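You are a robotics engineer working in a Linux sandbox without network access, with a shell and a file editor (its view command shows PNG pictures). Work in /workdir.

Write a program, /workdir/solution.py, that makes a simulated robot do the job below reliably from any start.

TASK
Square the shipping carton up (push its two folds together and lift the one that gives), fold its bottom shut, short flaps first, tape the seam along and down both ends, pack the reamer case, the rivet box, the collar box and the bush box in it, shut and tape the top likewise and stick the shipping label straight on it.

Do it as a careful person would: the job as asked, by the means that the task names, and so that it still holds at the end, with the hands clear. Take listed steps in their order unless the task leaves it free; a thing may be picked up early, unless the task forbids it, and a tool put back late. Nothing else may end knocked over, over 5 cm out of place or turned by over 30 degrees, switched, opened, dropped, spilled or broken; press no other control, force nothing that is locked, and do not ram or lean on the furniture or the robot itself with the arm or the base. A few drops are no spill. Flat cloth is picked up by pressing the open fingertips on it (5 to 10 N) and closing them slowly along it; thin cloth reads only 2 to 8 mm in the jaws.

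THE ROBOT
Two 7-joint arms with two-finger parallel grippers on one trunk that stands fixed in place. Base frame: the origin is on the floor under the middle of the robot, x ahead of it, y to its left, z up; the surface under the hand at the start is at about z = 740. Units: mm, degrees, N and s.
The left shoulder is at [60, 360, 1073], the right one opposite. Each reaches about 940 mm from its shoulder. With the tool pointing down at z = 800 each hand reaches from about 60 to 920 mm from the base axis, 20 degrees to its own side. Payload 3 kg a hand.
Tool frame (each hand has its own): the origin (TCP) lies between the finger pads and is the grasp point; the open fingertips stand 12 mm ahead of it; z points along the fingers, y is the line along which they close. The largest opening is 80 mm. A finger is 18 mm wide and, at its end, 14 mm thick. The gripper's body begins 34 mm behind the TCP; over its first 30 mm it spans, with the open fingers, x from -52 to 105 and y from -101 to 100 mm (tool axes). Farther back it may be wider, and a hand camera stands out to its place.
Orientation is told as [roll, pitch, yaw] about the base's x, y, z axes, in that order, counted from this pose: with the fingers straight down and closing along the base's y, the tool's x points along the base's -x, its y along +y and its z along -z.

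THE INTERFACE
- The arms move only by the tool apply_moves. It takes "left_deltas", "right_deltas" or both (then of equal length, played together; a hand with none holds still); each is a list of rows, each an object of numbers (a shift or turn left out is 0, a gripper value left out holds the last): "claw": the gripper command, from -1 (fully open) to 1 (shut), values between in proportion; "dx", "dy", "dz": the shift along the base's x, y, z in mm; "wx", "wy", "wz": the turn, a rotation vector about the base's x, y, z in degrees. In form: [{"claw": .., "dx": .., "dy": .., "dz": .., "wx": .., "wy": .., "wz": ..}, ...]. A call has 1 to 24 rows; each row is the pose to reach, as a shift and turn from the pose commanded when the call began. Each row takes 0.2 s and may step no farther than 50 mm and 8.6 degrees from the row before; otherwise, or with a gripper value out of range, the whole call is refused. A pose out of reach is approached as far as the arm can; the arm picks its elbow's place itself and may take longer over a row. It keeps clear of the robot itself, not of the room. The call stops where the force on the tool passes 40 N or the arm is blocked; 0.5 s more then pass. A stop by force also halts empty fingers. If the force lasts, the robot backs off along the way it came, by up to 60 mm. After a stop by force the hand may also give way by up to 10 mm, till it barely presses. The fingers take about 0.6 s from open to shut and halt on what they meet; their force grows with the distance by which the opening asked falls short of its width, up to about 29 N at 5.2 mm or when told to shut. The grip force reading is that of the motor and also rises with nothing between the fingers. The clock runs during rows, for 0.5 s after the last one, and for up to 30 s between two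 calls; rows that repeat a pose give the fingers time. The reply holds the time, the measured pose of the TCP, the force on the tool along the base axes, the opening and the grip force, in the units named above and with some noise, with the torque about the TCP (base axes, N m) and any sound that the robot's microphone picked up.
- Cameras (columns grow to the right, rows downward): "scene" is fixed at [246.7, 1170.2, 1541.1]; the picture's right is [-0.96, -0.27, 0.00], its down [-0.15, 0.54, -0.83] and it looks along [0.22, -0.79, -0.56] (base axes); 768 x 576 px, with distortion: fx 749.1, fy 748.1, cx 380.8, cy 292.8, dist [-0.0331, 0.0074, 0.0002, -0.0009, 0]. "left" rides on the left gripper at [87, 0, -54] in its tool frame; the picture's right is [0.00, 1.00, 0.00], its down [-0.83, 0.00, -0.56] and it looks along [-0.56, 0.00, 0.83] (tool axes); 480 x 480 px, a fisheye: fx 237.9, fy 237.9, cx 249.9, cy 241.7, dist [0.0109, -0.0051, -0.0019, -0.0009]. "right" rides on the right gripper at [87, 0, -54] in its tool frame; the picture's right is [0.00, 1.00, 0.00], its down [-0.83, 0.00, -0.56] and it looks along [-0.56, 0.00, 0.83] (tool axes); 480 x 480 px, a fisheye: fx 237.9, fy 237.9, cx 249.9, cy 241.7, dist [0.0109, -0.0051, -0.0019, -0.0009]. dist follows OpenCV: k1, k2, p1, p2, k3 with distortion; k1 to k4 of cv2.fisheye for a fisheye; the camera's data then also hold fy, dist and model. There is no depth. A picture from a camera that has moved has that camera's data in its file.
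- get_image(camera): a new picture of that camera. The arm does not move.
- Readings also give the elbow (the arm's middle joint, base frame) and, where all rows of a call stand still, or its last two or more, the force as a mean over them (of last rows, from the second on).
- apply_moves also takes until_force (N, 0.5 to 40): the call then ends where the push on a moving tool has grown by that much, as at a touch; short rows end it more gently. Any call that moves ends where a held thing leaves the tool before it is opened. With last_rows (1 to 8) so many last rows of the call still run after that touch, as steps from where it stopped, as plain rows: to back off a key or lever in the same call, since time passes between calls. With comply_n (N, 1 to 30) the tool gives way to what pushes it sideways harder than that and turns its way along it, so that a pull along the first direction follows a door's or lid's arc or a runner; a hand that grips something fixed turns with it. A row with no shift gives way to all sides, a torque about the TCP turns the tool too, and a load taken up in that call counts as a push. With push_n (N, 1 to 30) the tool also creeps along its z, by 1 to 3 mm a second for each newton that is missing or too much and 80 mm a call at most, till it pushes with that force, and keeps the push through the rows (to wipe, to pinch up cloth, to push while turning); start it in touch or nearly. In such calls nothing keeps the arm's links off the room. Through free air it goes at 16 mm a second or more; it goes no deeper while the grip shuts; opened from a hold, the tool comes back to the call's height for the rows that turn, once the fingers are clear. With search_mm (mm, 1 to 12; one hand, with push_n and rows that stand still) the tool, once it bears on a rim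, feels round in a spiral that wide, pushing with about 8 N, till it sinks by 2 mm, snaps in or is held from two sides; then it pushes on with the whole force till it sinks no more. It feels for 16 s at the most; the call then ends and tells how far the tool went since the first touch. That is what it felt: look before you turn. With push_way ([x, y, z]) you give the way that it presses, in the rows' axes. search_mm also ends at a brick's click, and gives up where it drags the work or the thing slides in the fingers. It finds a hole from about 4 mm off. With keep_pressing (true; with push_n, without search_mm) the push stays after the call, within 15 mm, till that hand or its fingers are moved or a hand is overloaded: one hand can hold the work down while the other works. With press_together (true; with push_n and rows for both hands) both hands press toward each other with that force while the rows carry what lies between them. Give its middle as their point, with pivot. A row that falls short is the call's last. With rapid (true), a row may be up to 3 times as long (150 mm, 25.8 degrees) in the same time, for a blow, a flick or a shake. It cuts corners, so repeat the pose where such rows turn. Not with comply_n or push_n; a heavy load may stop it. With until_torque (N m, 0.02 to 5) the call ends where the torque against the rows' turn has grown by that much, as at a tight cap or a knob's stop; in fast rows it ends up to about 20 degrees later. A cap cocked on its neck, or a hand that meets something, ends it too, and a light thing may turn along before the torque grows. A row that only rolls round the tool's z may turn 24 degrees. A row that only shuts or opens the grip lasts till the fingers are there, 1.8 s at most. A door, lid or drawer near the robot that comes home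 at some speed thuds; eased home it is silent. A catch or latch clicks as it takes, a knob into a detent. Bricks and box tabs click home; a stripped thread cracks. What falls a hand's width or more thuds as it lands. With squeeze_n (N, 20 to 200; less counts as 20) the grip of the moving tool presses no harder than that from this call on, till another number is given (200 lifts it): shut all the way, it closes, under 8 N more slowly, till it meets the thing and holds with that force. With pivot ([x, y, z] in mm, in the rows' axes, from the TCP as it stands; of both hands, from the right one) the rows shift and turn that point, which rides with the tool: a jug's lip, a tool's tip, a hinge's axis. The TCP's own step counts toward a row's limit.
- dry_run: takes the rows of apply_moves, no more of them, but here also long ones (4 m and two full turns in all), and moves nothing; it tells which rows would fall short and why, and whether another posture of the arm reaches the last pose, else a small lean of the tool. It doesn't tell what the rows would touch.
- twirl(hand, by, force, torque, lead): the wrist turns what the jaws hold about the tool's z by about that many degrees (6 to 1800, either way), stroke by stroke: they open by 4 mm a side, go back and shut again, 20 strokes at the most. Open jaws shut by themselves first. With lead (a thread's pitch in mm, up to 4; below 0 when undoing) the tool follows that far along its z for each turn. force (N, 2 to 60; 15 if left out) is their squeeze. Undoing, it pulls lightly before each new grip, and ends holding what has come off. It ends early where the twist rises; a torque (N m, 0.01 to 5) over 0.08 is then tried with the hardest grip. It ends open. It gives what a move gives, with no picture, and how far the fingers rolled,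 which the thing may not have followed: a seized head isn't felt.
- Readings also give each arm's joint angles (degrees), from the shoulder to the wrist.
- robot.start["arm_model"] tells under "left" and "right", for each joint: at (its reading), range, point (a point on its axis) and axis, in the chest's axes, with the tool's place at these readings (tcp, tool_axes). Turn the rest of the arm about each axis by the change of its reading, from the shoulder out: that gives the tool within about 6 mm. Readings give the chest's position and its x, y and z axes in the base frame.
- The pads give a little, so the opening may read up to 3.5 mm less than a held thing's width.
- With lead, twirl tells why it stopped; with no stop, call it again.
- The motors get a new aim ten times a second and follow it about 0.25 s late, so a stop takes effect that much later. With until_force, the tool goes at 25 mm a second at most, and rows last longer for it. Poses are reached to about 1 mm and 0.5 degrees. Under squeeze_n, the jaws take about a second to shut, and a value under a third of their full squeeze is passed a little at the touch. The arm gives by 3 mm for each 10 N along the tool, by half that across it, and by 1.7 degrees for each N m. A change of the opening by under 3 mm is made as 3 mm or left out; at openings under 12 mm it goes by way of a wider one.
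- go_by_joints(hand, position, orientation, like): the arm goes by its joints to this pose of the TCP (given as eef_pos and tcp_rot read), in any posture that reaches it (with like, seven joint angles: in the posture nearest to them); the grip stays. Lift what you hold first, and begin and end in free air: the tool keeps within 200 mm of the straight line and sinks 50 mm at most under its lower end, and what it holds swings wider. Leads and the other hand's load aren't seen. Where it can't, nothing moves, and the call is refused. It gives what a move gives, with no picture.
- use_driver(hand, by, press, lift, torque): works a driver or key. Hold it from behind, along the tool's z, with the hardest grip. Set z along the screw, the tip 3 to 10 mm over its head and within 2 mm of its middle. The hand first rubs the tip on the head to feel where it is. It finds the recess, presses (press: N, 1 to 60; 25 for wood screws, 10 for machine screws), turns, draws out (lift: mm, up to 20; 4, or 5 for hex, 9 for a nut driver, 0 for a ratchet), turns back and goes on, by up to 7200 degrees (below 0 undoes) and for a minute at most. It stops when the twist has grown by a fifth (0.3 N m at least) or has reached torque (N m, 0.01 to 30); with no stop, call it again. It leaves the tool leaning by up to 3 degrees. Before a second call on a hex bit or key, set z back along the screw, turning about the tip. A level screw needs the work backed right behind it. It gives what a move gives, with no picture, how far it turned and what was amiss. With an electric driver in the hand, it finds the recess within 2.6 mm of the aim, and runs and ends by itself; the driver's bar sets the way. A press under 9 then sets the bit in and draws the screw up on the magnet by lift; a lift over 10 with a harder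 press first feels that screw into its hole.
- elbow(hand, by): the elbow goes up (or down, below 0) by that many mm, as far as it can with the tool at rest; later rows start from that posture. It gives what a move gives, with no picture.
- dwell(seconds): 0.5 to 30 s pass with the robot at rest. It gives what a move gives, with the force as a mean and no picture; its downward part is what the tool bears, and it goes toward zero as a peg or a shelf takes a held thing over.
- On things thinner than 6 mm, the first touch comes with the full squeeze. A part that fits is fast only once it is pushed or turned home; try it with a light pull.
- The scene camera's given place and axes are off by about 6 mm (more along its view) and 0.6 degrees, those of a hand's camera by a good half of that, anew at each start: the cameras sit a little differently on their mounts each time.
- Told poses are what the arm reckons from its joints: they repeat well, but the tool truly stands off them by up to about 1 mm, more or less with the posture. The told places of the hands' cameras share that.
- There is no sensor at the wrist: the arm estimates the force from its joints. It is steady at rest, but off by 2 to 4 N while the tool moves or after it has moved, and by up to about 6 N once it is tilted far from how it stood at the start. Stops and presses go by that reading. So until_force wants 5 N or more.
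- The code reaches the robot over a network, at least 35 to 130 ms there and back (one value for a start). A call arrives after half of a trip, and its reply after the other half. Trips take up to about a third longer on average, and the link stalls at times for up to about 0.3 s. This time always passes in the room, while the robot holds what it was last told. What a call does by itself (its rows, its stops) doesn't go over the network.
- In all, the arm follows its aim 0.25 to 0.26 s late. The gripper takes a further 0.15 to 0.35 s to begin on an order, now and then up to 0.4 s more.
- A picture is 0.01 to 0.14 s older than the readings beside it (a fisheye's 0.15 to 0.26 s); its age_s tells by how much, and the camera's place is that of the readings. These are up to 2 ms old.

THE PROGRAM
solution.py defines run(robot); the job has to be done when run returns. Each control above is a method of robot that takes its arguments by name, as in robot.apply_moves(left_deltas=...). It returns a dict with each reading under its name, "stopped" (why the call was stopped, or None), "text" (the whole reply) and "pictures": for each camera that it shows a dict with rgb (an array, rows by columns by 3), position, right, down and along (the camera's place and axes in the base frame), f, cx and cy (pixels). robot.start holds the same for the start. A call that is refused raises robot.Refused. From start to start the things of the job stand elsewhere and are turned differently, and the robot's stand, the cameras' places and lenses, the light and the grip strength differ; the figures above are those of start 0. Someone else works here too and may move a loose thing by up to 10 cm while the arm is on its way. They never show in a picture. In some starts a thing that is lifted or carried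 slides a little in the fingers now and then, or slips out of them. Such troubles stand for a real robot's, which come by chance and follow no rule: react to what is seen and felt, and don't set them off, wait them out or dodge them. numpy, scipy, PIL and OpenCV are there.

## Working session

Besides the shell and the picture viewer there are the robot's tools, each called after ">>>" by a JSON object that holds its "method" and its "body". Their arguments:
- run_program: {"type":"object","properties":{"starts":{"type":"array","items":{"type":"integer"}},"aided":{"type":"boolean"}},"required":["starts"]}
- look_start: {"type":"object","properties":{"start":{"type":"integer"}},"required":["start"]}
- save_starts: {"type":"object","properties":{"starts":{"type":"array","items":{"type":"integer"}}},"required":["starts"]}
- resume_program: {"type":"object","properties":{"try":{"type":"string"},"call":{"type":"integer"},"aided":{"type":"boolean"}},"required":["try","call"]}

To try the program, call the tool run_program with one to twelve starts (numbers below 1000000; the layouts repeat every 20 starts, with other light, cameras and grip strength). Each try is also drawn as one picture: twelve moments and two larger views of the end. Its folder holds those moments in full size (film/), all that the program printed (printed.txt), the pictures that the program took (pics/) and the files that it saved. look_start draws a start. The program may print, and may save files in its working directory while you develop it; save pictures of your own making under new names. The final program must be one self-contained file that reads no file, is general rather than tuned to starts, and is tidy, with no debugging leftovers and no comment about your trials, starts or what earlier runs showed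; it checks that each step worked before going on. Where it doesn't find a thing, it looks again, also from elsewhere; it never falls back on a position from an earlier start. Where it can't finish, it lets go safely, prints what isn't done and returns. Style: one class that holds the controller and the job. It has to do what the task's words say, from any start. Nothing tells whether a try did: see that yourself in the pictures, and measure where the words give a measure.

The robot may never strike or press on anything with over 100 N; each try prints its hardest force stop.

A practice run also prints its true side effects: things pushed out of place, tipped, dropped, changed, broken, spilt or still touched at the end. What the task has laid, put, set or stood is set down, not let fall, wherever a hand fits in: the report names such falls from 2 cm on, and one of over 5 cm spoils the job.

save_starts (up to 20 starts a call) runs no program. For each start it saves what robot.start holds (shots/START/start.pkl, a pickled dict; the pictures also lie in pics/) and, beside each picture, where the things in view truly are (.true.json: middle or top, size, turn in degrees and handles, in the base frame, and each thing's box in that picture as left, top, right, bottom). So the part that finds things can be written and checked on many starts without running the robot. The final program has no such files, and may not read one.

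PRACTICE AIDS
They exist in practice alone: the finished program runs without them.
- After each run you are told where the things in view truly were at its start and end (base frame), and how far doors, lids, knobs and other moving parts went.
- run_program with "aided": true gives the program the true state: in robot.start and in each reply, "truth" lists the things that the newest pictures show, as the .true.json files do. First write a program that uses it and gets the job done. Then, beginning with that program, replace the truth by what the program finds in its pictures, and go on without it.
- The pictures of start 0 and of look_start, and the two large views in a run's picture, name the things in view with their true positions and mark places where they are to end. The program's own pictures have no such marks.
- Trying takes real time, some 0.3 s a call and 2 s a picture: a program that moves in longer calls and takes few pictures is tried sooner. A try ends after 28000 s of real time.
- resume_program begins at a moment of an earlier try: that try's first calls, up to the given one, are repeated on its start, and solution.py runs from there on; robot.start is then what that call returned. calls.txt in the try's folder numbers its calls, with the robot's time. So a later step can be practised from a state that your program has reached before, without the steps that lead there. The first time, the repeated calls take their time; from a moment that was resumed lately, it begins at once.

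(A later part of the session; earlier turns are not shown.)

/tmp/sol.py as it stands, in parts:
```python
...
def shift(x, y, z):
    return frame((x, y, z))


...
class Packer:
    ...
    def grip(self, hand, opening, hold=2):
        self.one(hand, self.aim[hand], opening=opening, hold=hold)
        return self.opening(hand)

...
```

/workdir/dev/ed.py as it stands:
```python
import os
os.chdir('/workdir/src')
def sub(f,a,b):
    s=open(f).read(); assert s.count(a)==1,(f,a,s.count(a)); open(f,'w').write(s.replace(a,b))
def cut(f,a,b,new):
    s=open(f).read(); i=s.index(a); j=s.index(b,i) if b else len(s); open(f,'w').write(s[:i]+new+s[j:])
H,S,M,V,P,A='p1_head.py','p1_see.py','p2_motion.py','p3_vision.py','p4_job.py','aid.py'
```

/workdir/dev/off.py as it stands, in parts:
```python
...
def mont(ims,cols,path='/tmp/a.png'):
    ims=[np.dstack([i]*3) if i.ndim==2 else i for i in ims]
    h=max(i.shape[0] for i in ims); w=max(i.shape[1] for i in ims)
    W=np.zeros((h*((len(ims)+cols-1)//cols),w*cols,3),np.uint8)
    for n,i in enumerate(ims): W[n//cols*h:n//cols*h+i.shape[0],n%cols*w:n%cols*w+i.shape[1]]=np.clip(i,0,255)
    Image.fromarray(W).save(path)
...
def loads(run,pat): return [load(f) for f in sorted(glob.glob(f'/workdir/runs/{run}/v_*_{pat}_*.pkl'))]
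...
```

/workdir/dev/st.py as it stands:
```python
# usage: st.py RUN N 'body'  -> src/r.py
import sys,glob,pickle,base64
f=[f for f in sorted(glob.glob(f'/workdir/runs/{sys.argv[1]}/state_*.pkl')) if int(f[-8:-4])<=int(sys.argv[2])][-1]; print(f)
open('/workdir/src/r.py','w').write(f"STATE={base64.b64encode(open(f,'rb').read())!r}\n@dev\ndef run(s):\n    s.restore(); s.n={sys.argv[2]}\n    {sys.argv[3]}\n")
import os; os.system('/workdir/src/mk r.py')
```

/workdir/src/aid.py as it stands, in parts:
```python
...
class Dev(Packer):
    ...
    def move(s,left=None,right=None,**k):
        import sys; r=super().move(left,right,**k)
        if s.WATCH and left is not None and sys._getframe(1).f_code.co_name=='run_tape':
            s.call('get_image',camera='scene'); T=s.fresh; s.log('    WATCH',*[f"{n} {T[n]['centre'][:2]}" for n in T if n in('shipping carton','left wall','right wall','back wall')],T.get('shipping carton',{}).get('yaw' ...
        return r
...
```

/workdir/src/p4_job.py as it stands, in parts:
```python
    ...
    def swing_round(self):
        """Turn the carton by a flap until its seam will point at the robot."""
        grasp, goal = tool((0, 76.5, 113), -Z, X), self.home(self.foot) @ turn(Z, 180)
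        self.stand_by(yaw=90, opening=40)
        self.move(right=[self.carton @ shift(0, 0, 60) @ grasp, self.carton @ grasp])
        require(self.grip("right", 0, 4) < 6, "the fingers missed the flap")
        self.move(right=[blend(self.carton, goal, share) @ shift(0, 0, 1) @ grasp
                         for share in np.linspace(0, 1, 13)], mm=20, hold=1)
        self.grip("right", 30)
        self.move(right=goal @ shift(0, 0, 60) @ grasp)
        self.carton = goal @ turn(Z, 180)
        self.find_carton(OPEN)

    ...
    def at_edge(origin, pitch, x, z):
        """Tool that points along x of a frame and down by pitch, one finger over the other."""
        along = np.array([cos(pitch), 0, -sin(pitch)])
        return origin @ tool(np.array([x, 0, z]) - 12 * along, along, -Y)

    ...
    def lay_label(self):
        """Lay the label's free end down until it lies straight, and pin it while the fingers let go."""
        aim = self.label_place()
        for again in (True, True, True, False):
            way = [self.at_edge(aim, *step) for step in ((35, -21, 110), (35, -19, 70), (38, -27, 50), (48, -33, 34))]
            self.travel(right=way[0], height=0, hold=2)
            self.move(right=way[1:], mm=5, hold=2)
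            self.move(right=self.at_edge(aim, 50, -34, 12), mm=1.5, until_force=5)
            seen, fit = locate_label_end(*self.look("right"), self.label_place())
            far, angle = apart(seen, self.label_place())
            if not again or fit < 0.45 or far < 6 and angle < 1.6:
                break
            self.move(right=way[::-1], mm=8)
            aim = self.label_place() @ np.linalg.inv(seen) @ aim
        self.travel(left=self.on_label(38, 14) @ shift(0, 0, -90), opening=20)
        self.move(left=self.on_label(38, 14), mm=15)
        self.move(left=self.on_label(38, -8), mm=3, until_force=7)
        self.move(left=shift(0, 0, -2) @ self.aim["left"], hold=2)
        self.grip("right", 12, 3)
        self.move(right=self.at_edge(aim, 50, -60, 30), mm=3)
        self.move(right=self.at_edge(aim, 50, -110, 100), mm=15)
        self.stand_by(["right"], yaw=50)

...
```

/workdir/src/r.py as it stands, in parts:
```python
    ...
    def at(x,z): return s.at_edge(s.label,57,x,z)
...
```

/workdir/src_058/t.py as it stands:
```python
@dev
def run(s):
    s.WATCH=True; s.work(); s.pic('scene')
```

View /tmp/a.png

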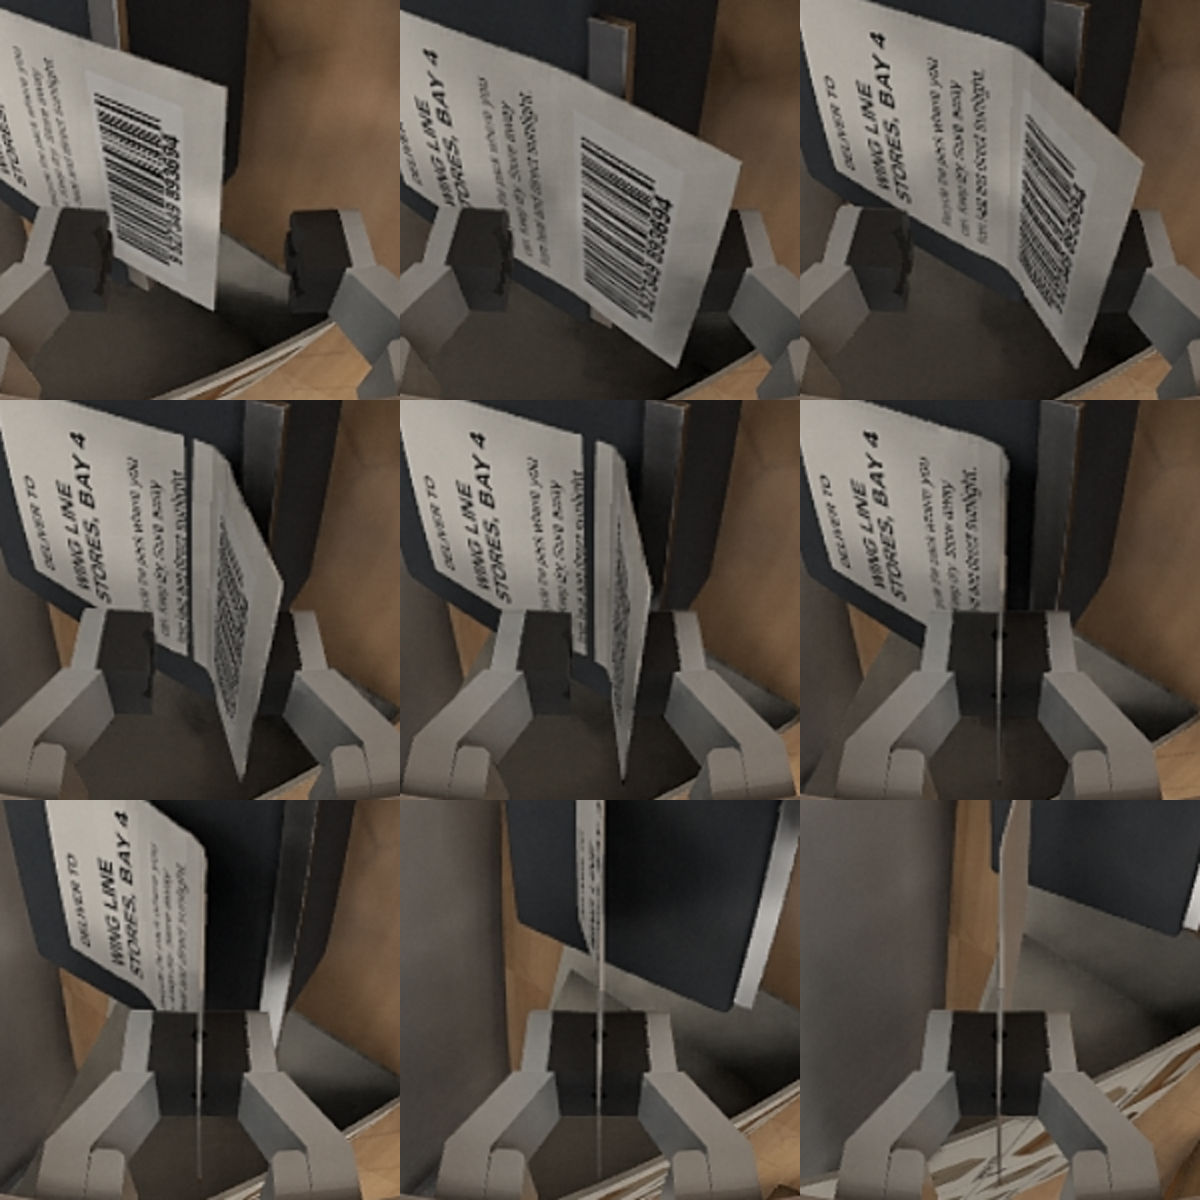

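```bash
cd /workdir/dev; python3 - <<'E'
from ed import *
sub(P,'''        self.grip("right", 0, 4)
        self.move(right=[at(-26, 33)''','''        for opening in (28, 20, 12, 0):
            self.grip("right", opening, 3)
        self.move(right=[at(-26, 33)''')
sub(P,"((35, -21, 110), (35, -19, 70), (38, -27, 50), (48, -33, 34))","((35, -21, 110), (35, -19, 70), (38, -25, 50), (48, -29, 34))")
sub(P,"self.at_edge(aim, 50, -34, 12), mm=1.5","self.at_edge(aim, 50, -30, 12), mm=1.5")
sub(P,'''        self.grip("right", 12, 3)
''','''        self.move(right=shift(0, 0, 4) @ self.aim["right"], opening=12, hold=3)
''')
sub(P,'''self.move(left=shift(0, 0, -2) @ self.aim["left"], hold=2)''','''self.move(left=shift(0, 0, -4) @ self.aim["left"], hold=2)''')
E
python3 st.py 078_start41 345 "s.work(10); s.pic('scene')"
```

```text
/workdir/runs/078_start41/state_0345.pkl
```

>>> {"method": "resume_program", "body": {"try": "078_start41", "call": 345, "aided": true}}

```text
start 41: the program ran to its end; ended at 839 s after 46 calls; force stops 0; side effects: none; picture: runs/084_start41/film.png
truly, at the start (base frame, mm): shipping carton middle [405.0, 57.0, 742.0], turned -107.0 degrees; reamer case middle [430.0, 303.0, 752.0], turned 146.0 degrees; shipping carton inside top [362.0, 70.0, 818.0], turned -107.0 degrees; rivet box middle [280.0, 281.0, 758.0], turned -52.0 degrees; collar box middle [592.0, 346.0, 758.0], turned 5.0 degrees; bush box middle [379.0, 450.0, 757.0], turned -23.0 degrees; shipping label middle [756.0, -206.0, 815.0], turned -83.0 degrees; shipping carton back wall middle [361.0, -87.0, 751.0], turned to 178.0 degrees (shut 90.0, open 0.0); shipping carton back top flap middle [446.0, -113.0, 751.0], turned to 0.0 degrees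 (shut 90.0, open 0.0); shipping carton back bottom flap middle [276.0, -61.0, 751.0], turned to 0.0 degrees (shut 90.0, open 0.0); shipping carton front top flap middle [490.0, 31.0, 742.0], turned to 0.0 degrees (shut 90.0, open 0.0); shipping carton left wall middle [413.0, 85.0, 748.0], turned to 2.0 degrees (shut 90.0, open 0.0); shipping carton left top flap middle [495.0, 61.0, 748.0], turned to 0.0 degrees (shut 90.0, open 0.0); shipping carton right bottom flap middle [271.0, -91.0, 744.0], turned to -0.0 degrees (shut 90.0, open 0.0); shipping carton front bottom flap middle [320.0, 82.0, 742.0], turned to 0.0 degrees (shut 90.0, open 0.0); shipping carton left bottom flap middle [332.0, 110.0, 748.0], turned to 0.0 degrees (shut 90.0, open 0.0)
truly, at the end (base frame, mm): shipping carton middle [477.0, 239.0, 792.0], turned 8.0 degrees; shipping label middle [483.0, 201.0, 845.0], turned -81.0 degrees; red tape gun middle [510.0, -233.0, 769.0], turned 8.0 degrees; shipping carton front top flap middle [482.0, 201.0, 843.0], turned to 90.2 degrees (shut 90.0, open 0.0); shipping carton back top flap middle [499.0, 126.0, 843.0], turned to 89.9 degrees (shut 90.0, open 0.0); shipping carton back wall middle [504.0, 88.0, 792.0], turned to 92.3 degrees (shut 90.0, open 0.0); shipping carton right top flap middle [559.0, 172.0, 839.0], turned to 89.8 degrees (shut 90.0, open 0.0); red tray middle [547.0, 750.0, 757.0], turned -90.0 degrees; shipping carton left top flap middle [422.0, 155.0, 839.0], turned to 89.8 degrees (shut 90.0, open 0.0); label feeder middle [781.0, -202.0, 777.0], turned -83.0 degrees; shipping carton left wall middle [385.0, 149.0, 792.0], turned to 87.7 degrees (shut 90.0, open 0.0); shipping carton right wall middle [596.0, 178.0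, 792.0], turned to 87.7 degrees (shut 90.0, open 0.0); shipping carton front bottom flap middle [482.0, 201.0, 742.0], turned to 90.0 degrees (shut 90.0, open 0.0); leaflet middle [747.0, 218.0, 873.0], turned -107.0 degrees
truly, parts that move: shipping carton back wall turns from 90 (shut) to 0 (open) degrees: 178 at the start, 92.3 to 178 on the way, 92.3 at the end; shipping carton back top flap turns from 90 (shut) to 0 (open) degrees: 0 at the start, 0 to 90.2 on the way, 89.9 at the end; shipping carton back bottom flap turns from 90 (shut) to 0 (open) degrees: 0 at the start, 0 to 0 on the way, 0 at the end; shipping carton front top flap turns from 90 (shut) to 0 (open) degrees: 0 at the start, 0 to 90.3 on the way, 90.2 at the end; shipping carton left wall turns from 90 (shut) to 0 (open) degrees: 2 at the start, 2 to 87.7 on the way, 87.7 at the end; shipping carton left top flap turns from 90 (shut) to 0 (open) degrees: 0 at the start, 0 to 90 on the way, 89.8 at the end; shipping carton right bottom flap turns from 90 (shut) to 0 (open) degrees: -0 at the start, -0 to -0 on the way, -0 at the end; shipping carton front bottom flap turns from 90 (shut) to 0 (open) degrees: 0 at the start, 0 to 90 on the way, 90 at the end
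The carton is packed, taped and labelled.
```

```bash
cd /workdir; cat runs/084_start41/log.txt | sed 's/M\[[^]]*\]//g; s/Q\[[^]]*\]//g; s/B[bt]=.*LABEL/LABEL/' | cut -c1-120 | sed -n '7,28p;$p'; cd dev; python3 - <<'E'
from off import *
V=loads('084_start41','lay_label')+loads('084_start41','press_label')
mont([v.rgb for v in V],3)
E
```

```text
#351 t=760.6 take_label R [ 720 -211  829] [-33   0  97] F[-1  1  0]  o40  
#352 t=762.4 take_label R [ 725 -210  841] [-33   0  97] F[0 3 1]  o40  
#353 t=764.2 take_label R [ 725 -210  841] [-33   0  97] F[0 3 1]  o28  
#354 t=765.9 take_label R [ 725 -210  841] [-33   0  97] F[0 3 1]  o20  
#355 t=767.5 take_label R [ 725 -210  841] [-33   0  97] F[0 3 1]  o12  
#356 t=769.2 take_label R [ 724 -210  841] [-33   0  97] F[-2  3  1]  o0g25  
#357 t=774.0 take_label R [ 744 -207  956] [-33   0  97] F[-1  2 -1]  o0g25  
#359 t=777.8 lay_label R [457 195 962] [-55   0  99] F[0 3 1]  o0g25  
#360 t=782.2 lay_label R [452 194 888] [-42   0  99] F[-1  2  0]  o0g25  
#361 t=785.5 lay_label R [451 194 871] [-40   0  99] F[-1  1  1]  o0g26  stopped in row 14 (right hand): the force on th
    LABELEND [  5.4 -13.2   0. ] -1.5 0.68
#363 t=788.9 lay_label R [457 195 962] [-54   0  98] F[-1  2  0]  o0g25  
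#364 t=790.7 lay_label R [450 206 962] [-55   0 100] F[0 2 1]  o0g25  
#365 t=795.0 lay_label R [444 206 888] [-42   0 100] F[0 3 1]  o0g26  
#366 t=798.5 lay_label R [444 205 871] [-40   0 100] F[-1  3  2]  o0g25  stopped in row 14 (right hand): the force on th
    LABELEND [0.4 0.7 0. ] -0.3 0.7
#368 t=802.3 lay_label L [556 247 947] [   0  -35 -126] F[ 0  0 -1]  o20  
#369 t=804.1 lay_label L [525 205 874] [   0  -35 -126] F[ 1  1 -2]  o20  
#370 t=806.0 lay_label L [525 205 861] [   0  -35 -126] F[2 3 0]  o20  stopped in row 7 (left hand): the force on the to
#371 t=807.2 lay_label L [526 205 860] [   0  -35 -126] F[-1  3  9]  o20  
#372 t=808.5 lay_label R [443 205 874] [-40   0 100] F[-1  2  0]  o12  
#373 t=811.3 lay_label R [413 200 884] [-40   0 100] F[1 2 1]  o12  
#391 PIC scene LABEL [483.0, 201.0, 845.0] yaw -81.0 tilt 0 z [845.0, 845.0] carton [477.0, 239.0, 792.0] yaw 8.0 tilt 9
```

View /tmp/a.png

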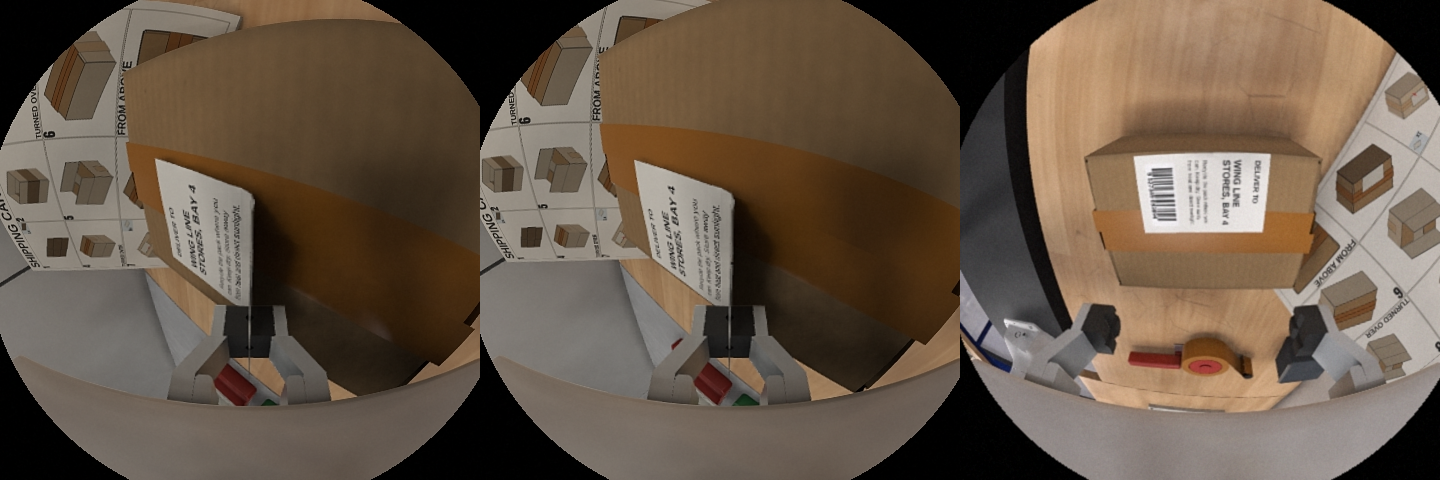

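```bash
cd /workdir; ls; ls src dev; wc -l src/*.py; cat src/t.py; cat src/final.py; cat src/mk
```

```text
__pycache__
ctx
dev
lg
pics
runs
shots
sm
solution.py
src
src_047
src_051
src_053
src_058
start0
tp
dev:
_e.py
base.py
c1.py
c2.py
c3.py
c4.py
c5.py
c6.py
c7.py
c8.py
c9.py
cam.py
chk1.py
chk2.py
chk3.py
d1.py
d2.py
d3.py
d4.py
d4b.py
d5.py
d6.py
d7.py
e1.py
e1.txt
e2.py
e3.py
e4.py
e5.py
e52.py
e53.py
e54.py
e55.py
e60.py
e61.py
e62.py
e63.py
e64.py
e65.py
e66.py
e67.py
e68.py
e69.py
e70.py
ed.py
f1.py
f2.py
f3.py
fuzz.py
g1.py
g2.py
g3.py
g4.py
g6.py
g7.py
g8.py
h1.py
h10.py
h11.py
h2.py
h3.py
h4.py
h5.py
h6.py
h7.py
h8.py
h9.py
j.py
k.py
k3.py
kin.py
kin2.py
lay.py
m1.py
mk.sh
mont.py
mounts.pkl
off.py
q1.py
q2.py
q3.py
s1.py
s2.py
s3.py
s4.py
scenes.pkl
st.py
t.py
v.py
w1.py

src:
aid.py
final.py
lay.py
mk
p1_head.py
p1_see.py
p2_motion.py
p3_vision.py
p4_job.py
r.py
t.py
   146 src/aid.py
     4 src/final.py
     1 src/lay.py
   153 src/p1_head.py
   458 src/p1_see.py
   155 src/p2_motion.py
   100 src/p3_vision.py
   934 src/p4_job.py
     5 src/r.py
     3 src/t.py
  1959 total
@dev
def run(s):
    s.work(); s.pic('scene')


def run(robot):
    Packer(robot).work()
#!/bin/bash
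cd /workdir/src; cat p[1-4]*.py aid.py ${1:-t.py} > ../solution.py; python3 -m py_compile ../solution.py
```

```bash
cd /workdir/src; cat p1_head.py
```

```text
"""Make up a shipping carton, pack four boxes in it, tape it shut and label it.

Poses are 4 x 4 matrices in the base frame (mm, degrees). The frame of the standing carton
lies in the middle of its walls, with x along the seam, away from the robot, and z up.
"""
import contextlib
import functools
import itertools
import math
from types import SimpleNamespace

import cv2
import numpy as np
from scipy.optimize import least_squares
from scipy.spatial.transform import Rotation

X, Y, Z = np.eye(3)
TABLE = 740.0
DOWN = np.diag([-1.0, 1.0, -1.0])
HANDS = ("left", "right")
SIDE = {"left": 1, "right": -1}


def sin(degrees):
    return math.sin(math.radians(degrees))


def cos(degrees):
    return math.cos(math.radians(degrees))


def wrap(angle, period=360.0, middle=0.0):
    return (angle - middle + period / 2) % period - period / 2 + middle


def rot(axis, degrees):
    return Rotation.from_rotvec(np.asarray(axis, float) * degrees, degrees=True).as_matrix()


def frame(origin=(0, 0, 0), axes=np.eye(3)):
    pose = np.eye(4)
    pose[:3, :3], pose[:3, 3] = axes, origin
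    return pose


def level(x, y, z, yaw=0.0):
    return frame((x, y, z), rot(Z, yaw))


def shift(x, y, z):
    return frame((x, y, z))


def turn(axis, degrees):
    return frame(axes=rot(axis, degrees))


def place(pose, points):
    return np.asarray(points, float) @ pose[:3, :3].T + pose[:3, 3]


def yaw_of(pose):
    return math.degrees(math.atan2(pose[1, 0], pose[0, 0]))


def tool(point, along, x):
    """Tool pose with the TCP at point, the fingers along a direction and the camera toward x."""
    z, x = np.asarray(along, float), np.asarray(x, float)
    return frame(point, np.stack([x, np.cross(z, x), z], 1))


def leaning(outward, lean, tip):
    """Tool that leans outward, camera on that side, with its fingertips' inner edge at tip."""
    outward = np.asarray(outward, float)
    x, z = outward * cos(lean) - Z * sin(lean), -outward * sin(lean) - Z * cos(lean)
    return tool(np.asarray(tip, float) - 12 * z - 9 * x, z, x)


def gap(start, end):
    """Shift and rotation vector from one pose to another."""
    turning = Rotation.from_matrix(end[:3, :3] @ start[:3, :3].T).as_rotvec(degrees=True)
    return end[:3, 3] - start[:3, 3], turning


def apart(start, end):
    return tuple(np.linalg.norm(part) for part in gap(start, end))


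def blend(start, end, share):
    step, turning = gap(start, end)
    return frame(start[:3, 3] + share * step, rot(turning, share) @ start[:3, :3])


def raised(poses, height):
    return [shift(0, 0, height) @ pose for pose in poses]


def descent(pose):
    return [shift(0, 0, height) @ pose for height in range(0, 101, 20)]


def rim(outline, count=6):
    """Points spread along the edges of an outline."""
    edges = np.roll(outline, -1, 0) - outline
    return np.concatenate([outline + edges * k / count for k in range(count)])


def clearance(points, outlines):
    """Least distance of points from convex outlines, seen from above; below zero inside one."""
    least = np.inf
    for outline in outlines:
        corners = outline[:, :2]
        edges = np.roll(corners, -1, 0) - corners
        offsets = points[:, None, :2] - corners
        along = np.clip((offsets * edges).sum(2) / ((edges ** 2).sum(1) + 1e-9), 0, 1)
        distance = np.linalg.norm(offsets - along[..., None] * edges, axis=2).min(1)
        inside = np.ptp(1 * (edges[:, 0] * offsets[..., 1] > edges[:, 1] * offsets[..., 0]), axis=1) == 0
        least = np.where(inside, -distance, distance).min(initial=least)
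    return least


def rectangle(pose, x0, x1, y0, y1):
    return place(pose, [(x0, y0, 0), (x1, y0, 0), (x1, y1, 0), (x0, y1, 0)])


BOXES = {
    "rivet box": (85, 55, 36),
    "collar box": (70, 50, 36),
    "bush box": (60, 45, 34),
    "reamer case": (125, 40, 24),
}
COLOURS = {"rivet box": "blue", "collar box": "green", "bush box": "pale", "reamer case": "orange"}
PACKED = {  # grip on the box; place of the TCP, side of the camera and pitch in the carton's frame
    "bush box": ((0, 17), (0, 14, 1), -Y, 6),
    "collar box": ((0, 17), (0, -14, 1), Y, 6),
    "reamer case": ((1, 0), (8, -27, 31), -X, 0),
    "rivet box": ((1, -6), (8, 27, 36), -X, 0),
}
WALLS = ((Y, 78, 108, 52), (-Y, 78, 108, 52), (X, 108, 78, 47), (-X, 108, 78, 47))  # side, distance, half width, top
OPEN, SPREAD, FOLDED, CLOSED = (0, 0, 0, 0), (-49, -49, 0, 0), (48, 48, 85, 85), (90, 90, 90, 90)  # flap angles
OUTLOOKS = ((560, 330, 1150, 25, -100), (470, 230, 1200, 15, 0), (400, 380, 1130, 15, -40), (620, 190, 1150, 20, 40))
GUN_OUTLOOKS = ((650, 230, 1180, 15, -90), (380, 230, 1180, 15, -40), (470, 230, 1200, 15, 0))
HAND_BODY = [(105, 15, -48), (20, 101, -34), (-20, 101, -34), (-52, 15, -46),
             (-52, -15, -46), (-20, -101, -34), (20, -101, -34), (105, -15, -48)]
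LEFT_HAND_SWEEP = [(-103, 0, 0), (-103, 180, 0), (-18, 272, 0), (18, 272, 0), (118, 205, 0), (118, 0, 0)]
ELBOW_UP, ELBOW_OUT = [0, -20, 0, 140, 0, 60, -50], [-45, 40, 60, 125, -90, 35, -20]  # joint angles
GUN_GRIP = 58  # in the gun's frame, which lies mid-handle with x toward the roll
GUN_ROLL = (131, 25, 0)
GUN_OUTLINE = np.array([(-60, 0, 0), (77, -30, 0), (248, -46, 0), (248, 30, 0), (187, 80, 0), (77, 80, 0)])
PLATE = np.array([(49, 15), (49, -37), (153, -37), (235, 37)])  # the gun's side plate, seen from outside
PLATE_EDGE = np.array([(4, -4), (4, 4), (-2, 4), (-16, -6)])  # steps inward from its corners
GUN_HOLD = tool((GUN_GRIP - 236, 34, 0), -Z, -X)  # the tool, seen from the roller
CAMERA = tool((87, 0, -54), (-sin(34), 0, cos(34)), Y)  # in the frame of its tool
```

```bash
cd /workdir/src; cat p2_motion.py p3_vision.py
```

```text
class Trouble(Exception):
    """A step did not work."""


def require(condition, complaint):
    if not condition:
        raise Trouble(complaint)


class Packer:
    def __init__(self, robot):
        self.robot = robot
        self.now = robot.start
        self.aim = {hand: self.pose(hand) for hand in HANDS}
        self.sounds = ""
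        self.mount = {hand: np.eye(4) for hand in HANDS}
        self.wood, self.boxes, self.sizes = {}, {}, dict(BOXES)
        self.gun = self.gun_home = self.label = self.carton = self.flaps = self.spot = self.slant = None
        self.near_edge = self.left_edge = self.leaflet = self.flat = None
        self.tumbled = set()
        self.foot = None  # how far the squared carton reaches below its middle
        self.load = {}  # what a hand holds, as the way to put it down

    # ---------------------------------------------------------------- moving

    def call(self, name, **arguments):
        reply = getattr(self.robot, name)(**arguments)
        if "left_eef_pos" in reply:
            self.now = reply
        self.sounds += f" {reply.get('heard') or ''}"
        return reply

    def pose(self, hand):
        turned = Rotation.from_euler("xyz", self.now[hand + "_tcp_rot"], degrees=True)
        return frame(self.now[hand + "_eef_pos"], turned.as_matrix() @ DOWN)

    def force(self, hand):
        return np.array(self.now[hand + "_ft_force"])

    def opening(self, hand):
        return self.now[hand + "_opening"]

    def move(self, left=None, right=None, opening=None, mm=40, deg=8, hold=0, **options):
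        """Lead the hands through poses, in step. True if an until_force touch ended the move."""
        paths = {hand: [path] if isinstance(path, np.ndarray) else list(path)
                 for hand, path in zip(HANDS, (left, right)) if path is not None}
        rows, last = [], {hand: self.aim[hand] for hand in paths}
        for index in range(max(map(len, paths.values()))):
            goal = {hand: path[min(index, len(path) - 1)] for hand, path in paths.items()}
            sizes = [apart(last[hand], goal[hand]) for hand in paths]
            count = max(1, math.ceil(max(max(far / mm, angle / deg) for far, angle in sizes) - 1e-6))
            rows += [{hand: blend(last[hand], goal[hand], (k + 1) / count) for hand in paths}
                     for k in range(count)]
            last = goal
        rows += [last] * hold
        for first in range(0, len(rows), 24):
            if self.play(rows[first:first + 24], opening, options):
                return True
        return False

    def play(self, rows, opening, options):
        deltas = {}
        for hand in rows[0]:
            claw = {} if opening is None else {"claw": 1 - opening / 40}
            steps = [np.concatenate(gap(self.aim[hand], row[hand])).tolist() for row in rows]
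            deltas[hand + "_deltas"] = [dict(zip(("dx", "dy", "dz", "wx", "wy", "wz"), step), **claw)
                                        for step in steps]
        reply = self.call("apply_moves", **deltas, **options)
        short = False
        for hand, goal in rows[-1].items():
            far, angle = apart(goal, self.pose(hand))
            give = 6 + 0.6 * np.linalg.norm(self.force(hand))
            short |= "out of reach" in reply["text"] and (far > give or angle > give)
        for hand, goal in rows[-1].items():
            self.aim[hand] = self.pose(hand) if short else goal
        if reply["stopped"]:
            self.aim = {hand: self.pose(hand) for hand in HANDS}
        stop = (reply["stopped"] or "").split(";")[0]
        touched = "as much as was asked" in stop
        require(touched or not stop, stop)
        require(touched or not short, "a pose is out of reach")
        return touched

    def both(self, pairs, **options):
        left, right = zip(*pairs)
        return self.move(left, right, **options)

    def one(self, hand, path, **options):
        return self.move(**{hand: path}, **options)

    def grip(self, hand, opening, hold=2):
        self.one(hand, self.aim[hand], opening=opening, hold=hold)
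        return self.opening(hand)

    @staticmethod
    def heading(hand, pose):
        """Yaw of a tool, counted within the travel of that hand's last joint."""
        camera = pose[:2, 0] - pose[:2, 2] * pose[2, 0] / min(pose[2, 2], -0.3)
        return wrap(math.degrees(math.atan2(-camera[1], -camera[0])), 360, -55 * SIDE[hand])

    @staticmethod
    def stretch(hand, pose):
        """Distance from the shoulder to the wrist for a tool pose."""
        return np.linalg.norm(place(pose, (0, 0, -207)) - (60, 360 * SIDE[hand], 1073))

    def route(self, hand, goal, height):
        """Up to a height, across to above the goal, turning the way that the wrist can, and down."""
        start = self.aim[hand]
        above = [shift(0, 0, max(0, height - pose[2, 3])) @ pose for pose in (start, goal)]
        first, second = self.heading(hand, start), self.heading(hand, goal)
        middle = blend(*above, 0.5)
        if abs(first - second) > 140:
            middle[:3, :3] = rot(Z, (first + second) / 2) @ DOWN
        while self.stretch(hand, middle) < 300:
            middle[0, 3] += 10
        return [above[0], middle, above[1], goal]

    def travel(self, left=None, right=None, height=1010, **options):
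        goals = {hand: goal for hand, goal in zip(HANDS, (left, right)) if goal is not None}
        self.move(**{hand: self.route(hand, goal, height) for hand, goal in goals.items()},
                  **{"mm": 48, "deg": 8.4, **options})

    def aside(self, hand, yaw=0):
        """Waiting pose of a hand beside the working spot; yaw counts toward camera outward."""
        middle = 0 if self.spot is None else self.spot[1]
        return frame((480, middle + 340 * SIDE[hand], 1060), rot(Z, -yaw * SIDE[hand]) @ DOWN)

    def stand_by(self, hands=HANDS, yaw=0, **options):
        """Take hands to their waiting poses, with the elbows up."""
        self.travel(**{hand: self.aside(hand, yaw) for hand in hands}, **options)
        for hand in hands:
            joints = self.now[hand + "_joint angles"]
            if max(abs(joints[2]), abs(joints[4])) > 22:
                with contextlib.suppress(self.robot.Refused):
                    self.go_by_joints(hand, self.aside(hand, yaw), ELBOW_UP[:6] + [-yaw])

    def park(self, hand):
        """Take a hand well out of the other one's way."""
        self.travel(**{hand: frame((420, 540 * SIDE[hand], 1100), DOWN)})

    def raise_elbow(self, hand):
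        """Bring an elbow that has swung out and down back up, with the tool at rest."""
        with contextlib.suppress(self.robot.Refused):
            if self.now[hand + "_elbow"][2] < 1360:
                self.call("elbow", hand=hand, by=1400 - self.now[hand + "_elbow"][2])

    def go_by_joints(self, hand, goal, like):
        """Go to a pose through free air, into the posture nearest to the given joint angles."""
        angles = Rotation.from_matrix(goal[:3, :3] @ DOWN).as_euler("xyz", degrees=True)
        reply = self.call("go_by_joints", hand=hand, position=goal[:3, 3].tolist(),
                          orientation=angles.tolist(), like=like)
        self.aim[hand] = self.pose(hand) if reply["stopped"] else goal
        require(not reply["stopped"], reply["stopped"])

    # ---------------------------------------------------------------- looking

    def look(self, *hands):
        views = []
        for hand in hands:
            view = make_view(self.call("get_image", camera=hand)["pictures"][hand], self.opening(hand))
            if hand not in self.wood:
                self.wood[hand] = wood_colour(view)
            view.hand, view.pose = hand, view.told @ self.mount[hand]
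            view.colours -= self.wood[hand]
            view.kinds = classify(view.colours)
            views.append(view)
        return views

    def look_over(self, x, y, z, tilt, yaw, opening=80):
        """Views of both hands from poses that mirror each other."""
        self.travel(*(eye((x, y * SIDE[hand], z), tilt, yaw * SIDE[hand]) for hand in HANDS),
                    height=980 if self.foot is None else 1040, opening=opening, hold=1)
        return self.look(*HANDS)

    def seek(self, name, locate, good, views, window, wide=None):
        """What locate finds in the views; unless it fits well, search the table from other places too."""
        best = locate(views, window)
        for outlook in OUTLOOKS:
            if best[1] < good:
                other = locate(self.look_over(*outlook), self.table() if wide is None else wide)
                best = max(best, other, key=lambda found: found[1])
        require(best[1] > 0.7 * good, f"the {name} cannot be found")
        return best[0]

    def table(self):
        return np.array([self.near_edge, self.leaflet[0, 3] + 130, -650, self.left_edge])

    def survey(self):
        """Look the table over from three sides, true up the cameras and find everything."""
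        views = self.look_over(470, 230, 1200, 15, 0, 0)
        views += self.look_over(520, 170, 1050, 25, 40) + self.look_over(520, 310, 1050, 25, -100)
        self.mount = true_mounts(views)
        for view in views:
            view.pose = view.told @ self.mount[view.hand]
        self.leaflet = self.seek("leaflet", locate_leaflet, 0.3, views, (600, 900, -150, 200), (500, 1000, -400, 400))
        self.near_edge, self.left_edge = table_edges(views, self.leaflet)
        self.find_flat(views, (self.near_edge + 100, 750, -300, 350), 0.35)
        self.gun = self.seek("tape gun", locate_gun, 0.45, views, (self.near_edge + 20, 650, -620, -150))
        self.find_label(views, (520, 900, -560, -120), 0.26)
        for name in BOXES:
            self.find_box(name, views, self.table() + (0, -100, 350, 0), 0.28)
        self.choose_spot()

    def find_flat(self, views, window, good=0.4):
        self.carton = self.seek("flat carton", locate_flat, good, views, window)

    def find_label(self, views, window, good=0.3):
        self.label = self.seek("label", locate_label, good, views, window)

    def sight_box(self, name, views, window):
        """Pose and size of a box, which lies flat unless it has tumbled on to a side or an end, and the fit."""
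        taken = self.footprints(name) + self.fixtures()
        taken += [rectangle(self.carton, -108, 108, -78, 78)] if self.foot else []
        options = []
        for order in ((0, 1, 2), (0, 2, 1), (1, 2, 0))[:3 if name in self.tumbled else 1]:
            size = tuple(BOXES[name][axis] for axis in order)
            pose, fit = locate_box(views, name, window, size, taken)
            options.append((fit + 0.1 * (not options), (pose, size), fit))
        return max(options, key=lambda option: option[0])[1:]

    def find_box(self, name, views, window=None, good=0.35):
        window = around(self.boxes[name][:, 3], 120) if window is None else window
        self.boxes[name], self.sizes[name] = self.seek(name, functools.partial(self.sight_box, name), good, views, window)

    def check_neighbours(self, name, views):
        """Note where the boxes near one are now, as far as the views show them well."""
        for other, box in self.boxes.items():
            if other != name and apart(box, self.boxes[name])[0] < 220:
                found, fit = self.sight_box(other, views, around(box[:, 3], 110))
                if fit > 0.5:
                    self.boxes[other], self.sizes[other] = found

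    def find_carton(self, flaps):
        """Look at the squared carton from two corners, and from the sides if it is not as expected.

        Returns the views, with the flap angles and the shear that they show.
        """
        hands, views = [hand for hand in HANDS if hand not in self.load], []
        for x, y, tilt, yaw in ((195, 195, 52, -135), (0, 280, 45, -90)):
            self.travel(**{hand: eye(self.carton[:3, 3] + (x * SIDE[hand], y * SIDE[hand], 225), tilt,
                                     yaw + 180 * (hand == "right")) for hand in hands}, height=1030, hold=1)
            views += self.look(*hands)
            pose, angles, shear, fit = locate_carton(views, self.carton, -self.foot, flaps)
            if len(views) > 1 and fit > 0.3 and np.abs(angles - flaps).max() < 25:
                break
        for x, y, yaw in itertools.product((0, -150), (120, -120), (-25, 25)):
            if fit < 0.3:
                guess = frame(self.carton[:3, 3] + (x, y, 0), rot(Z, yaw) @ self.carton[:3, :3])
                pose, angles, shear, fit = max((pose, angles, shear, fit), locate_carton(views, guess, -self.foot, flaps),
                                               key=lambda found: found[3])
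        require(fit > 0.27, "the carton cannot be found")
        self.carton, self.flaps = pose, flaps
        return SimpleNamespace(views=views, long_flaps=angles[:2], short_flaps=angles[2:], shear=shear)
```

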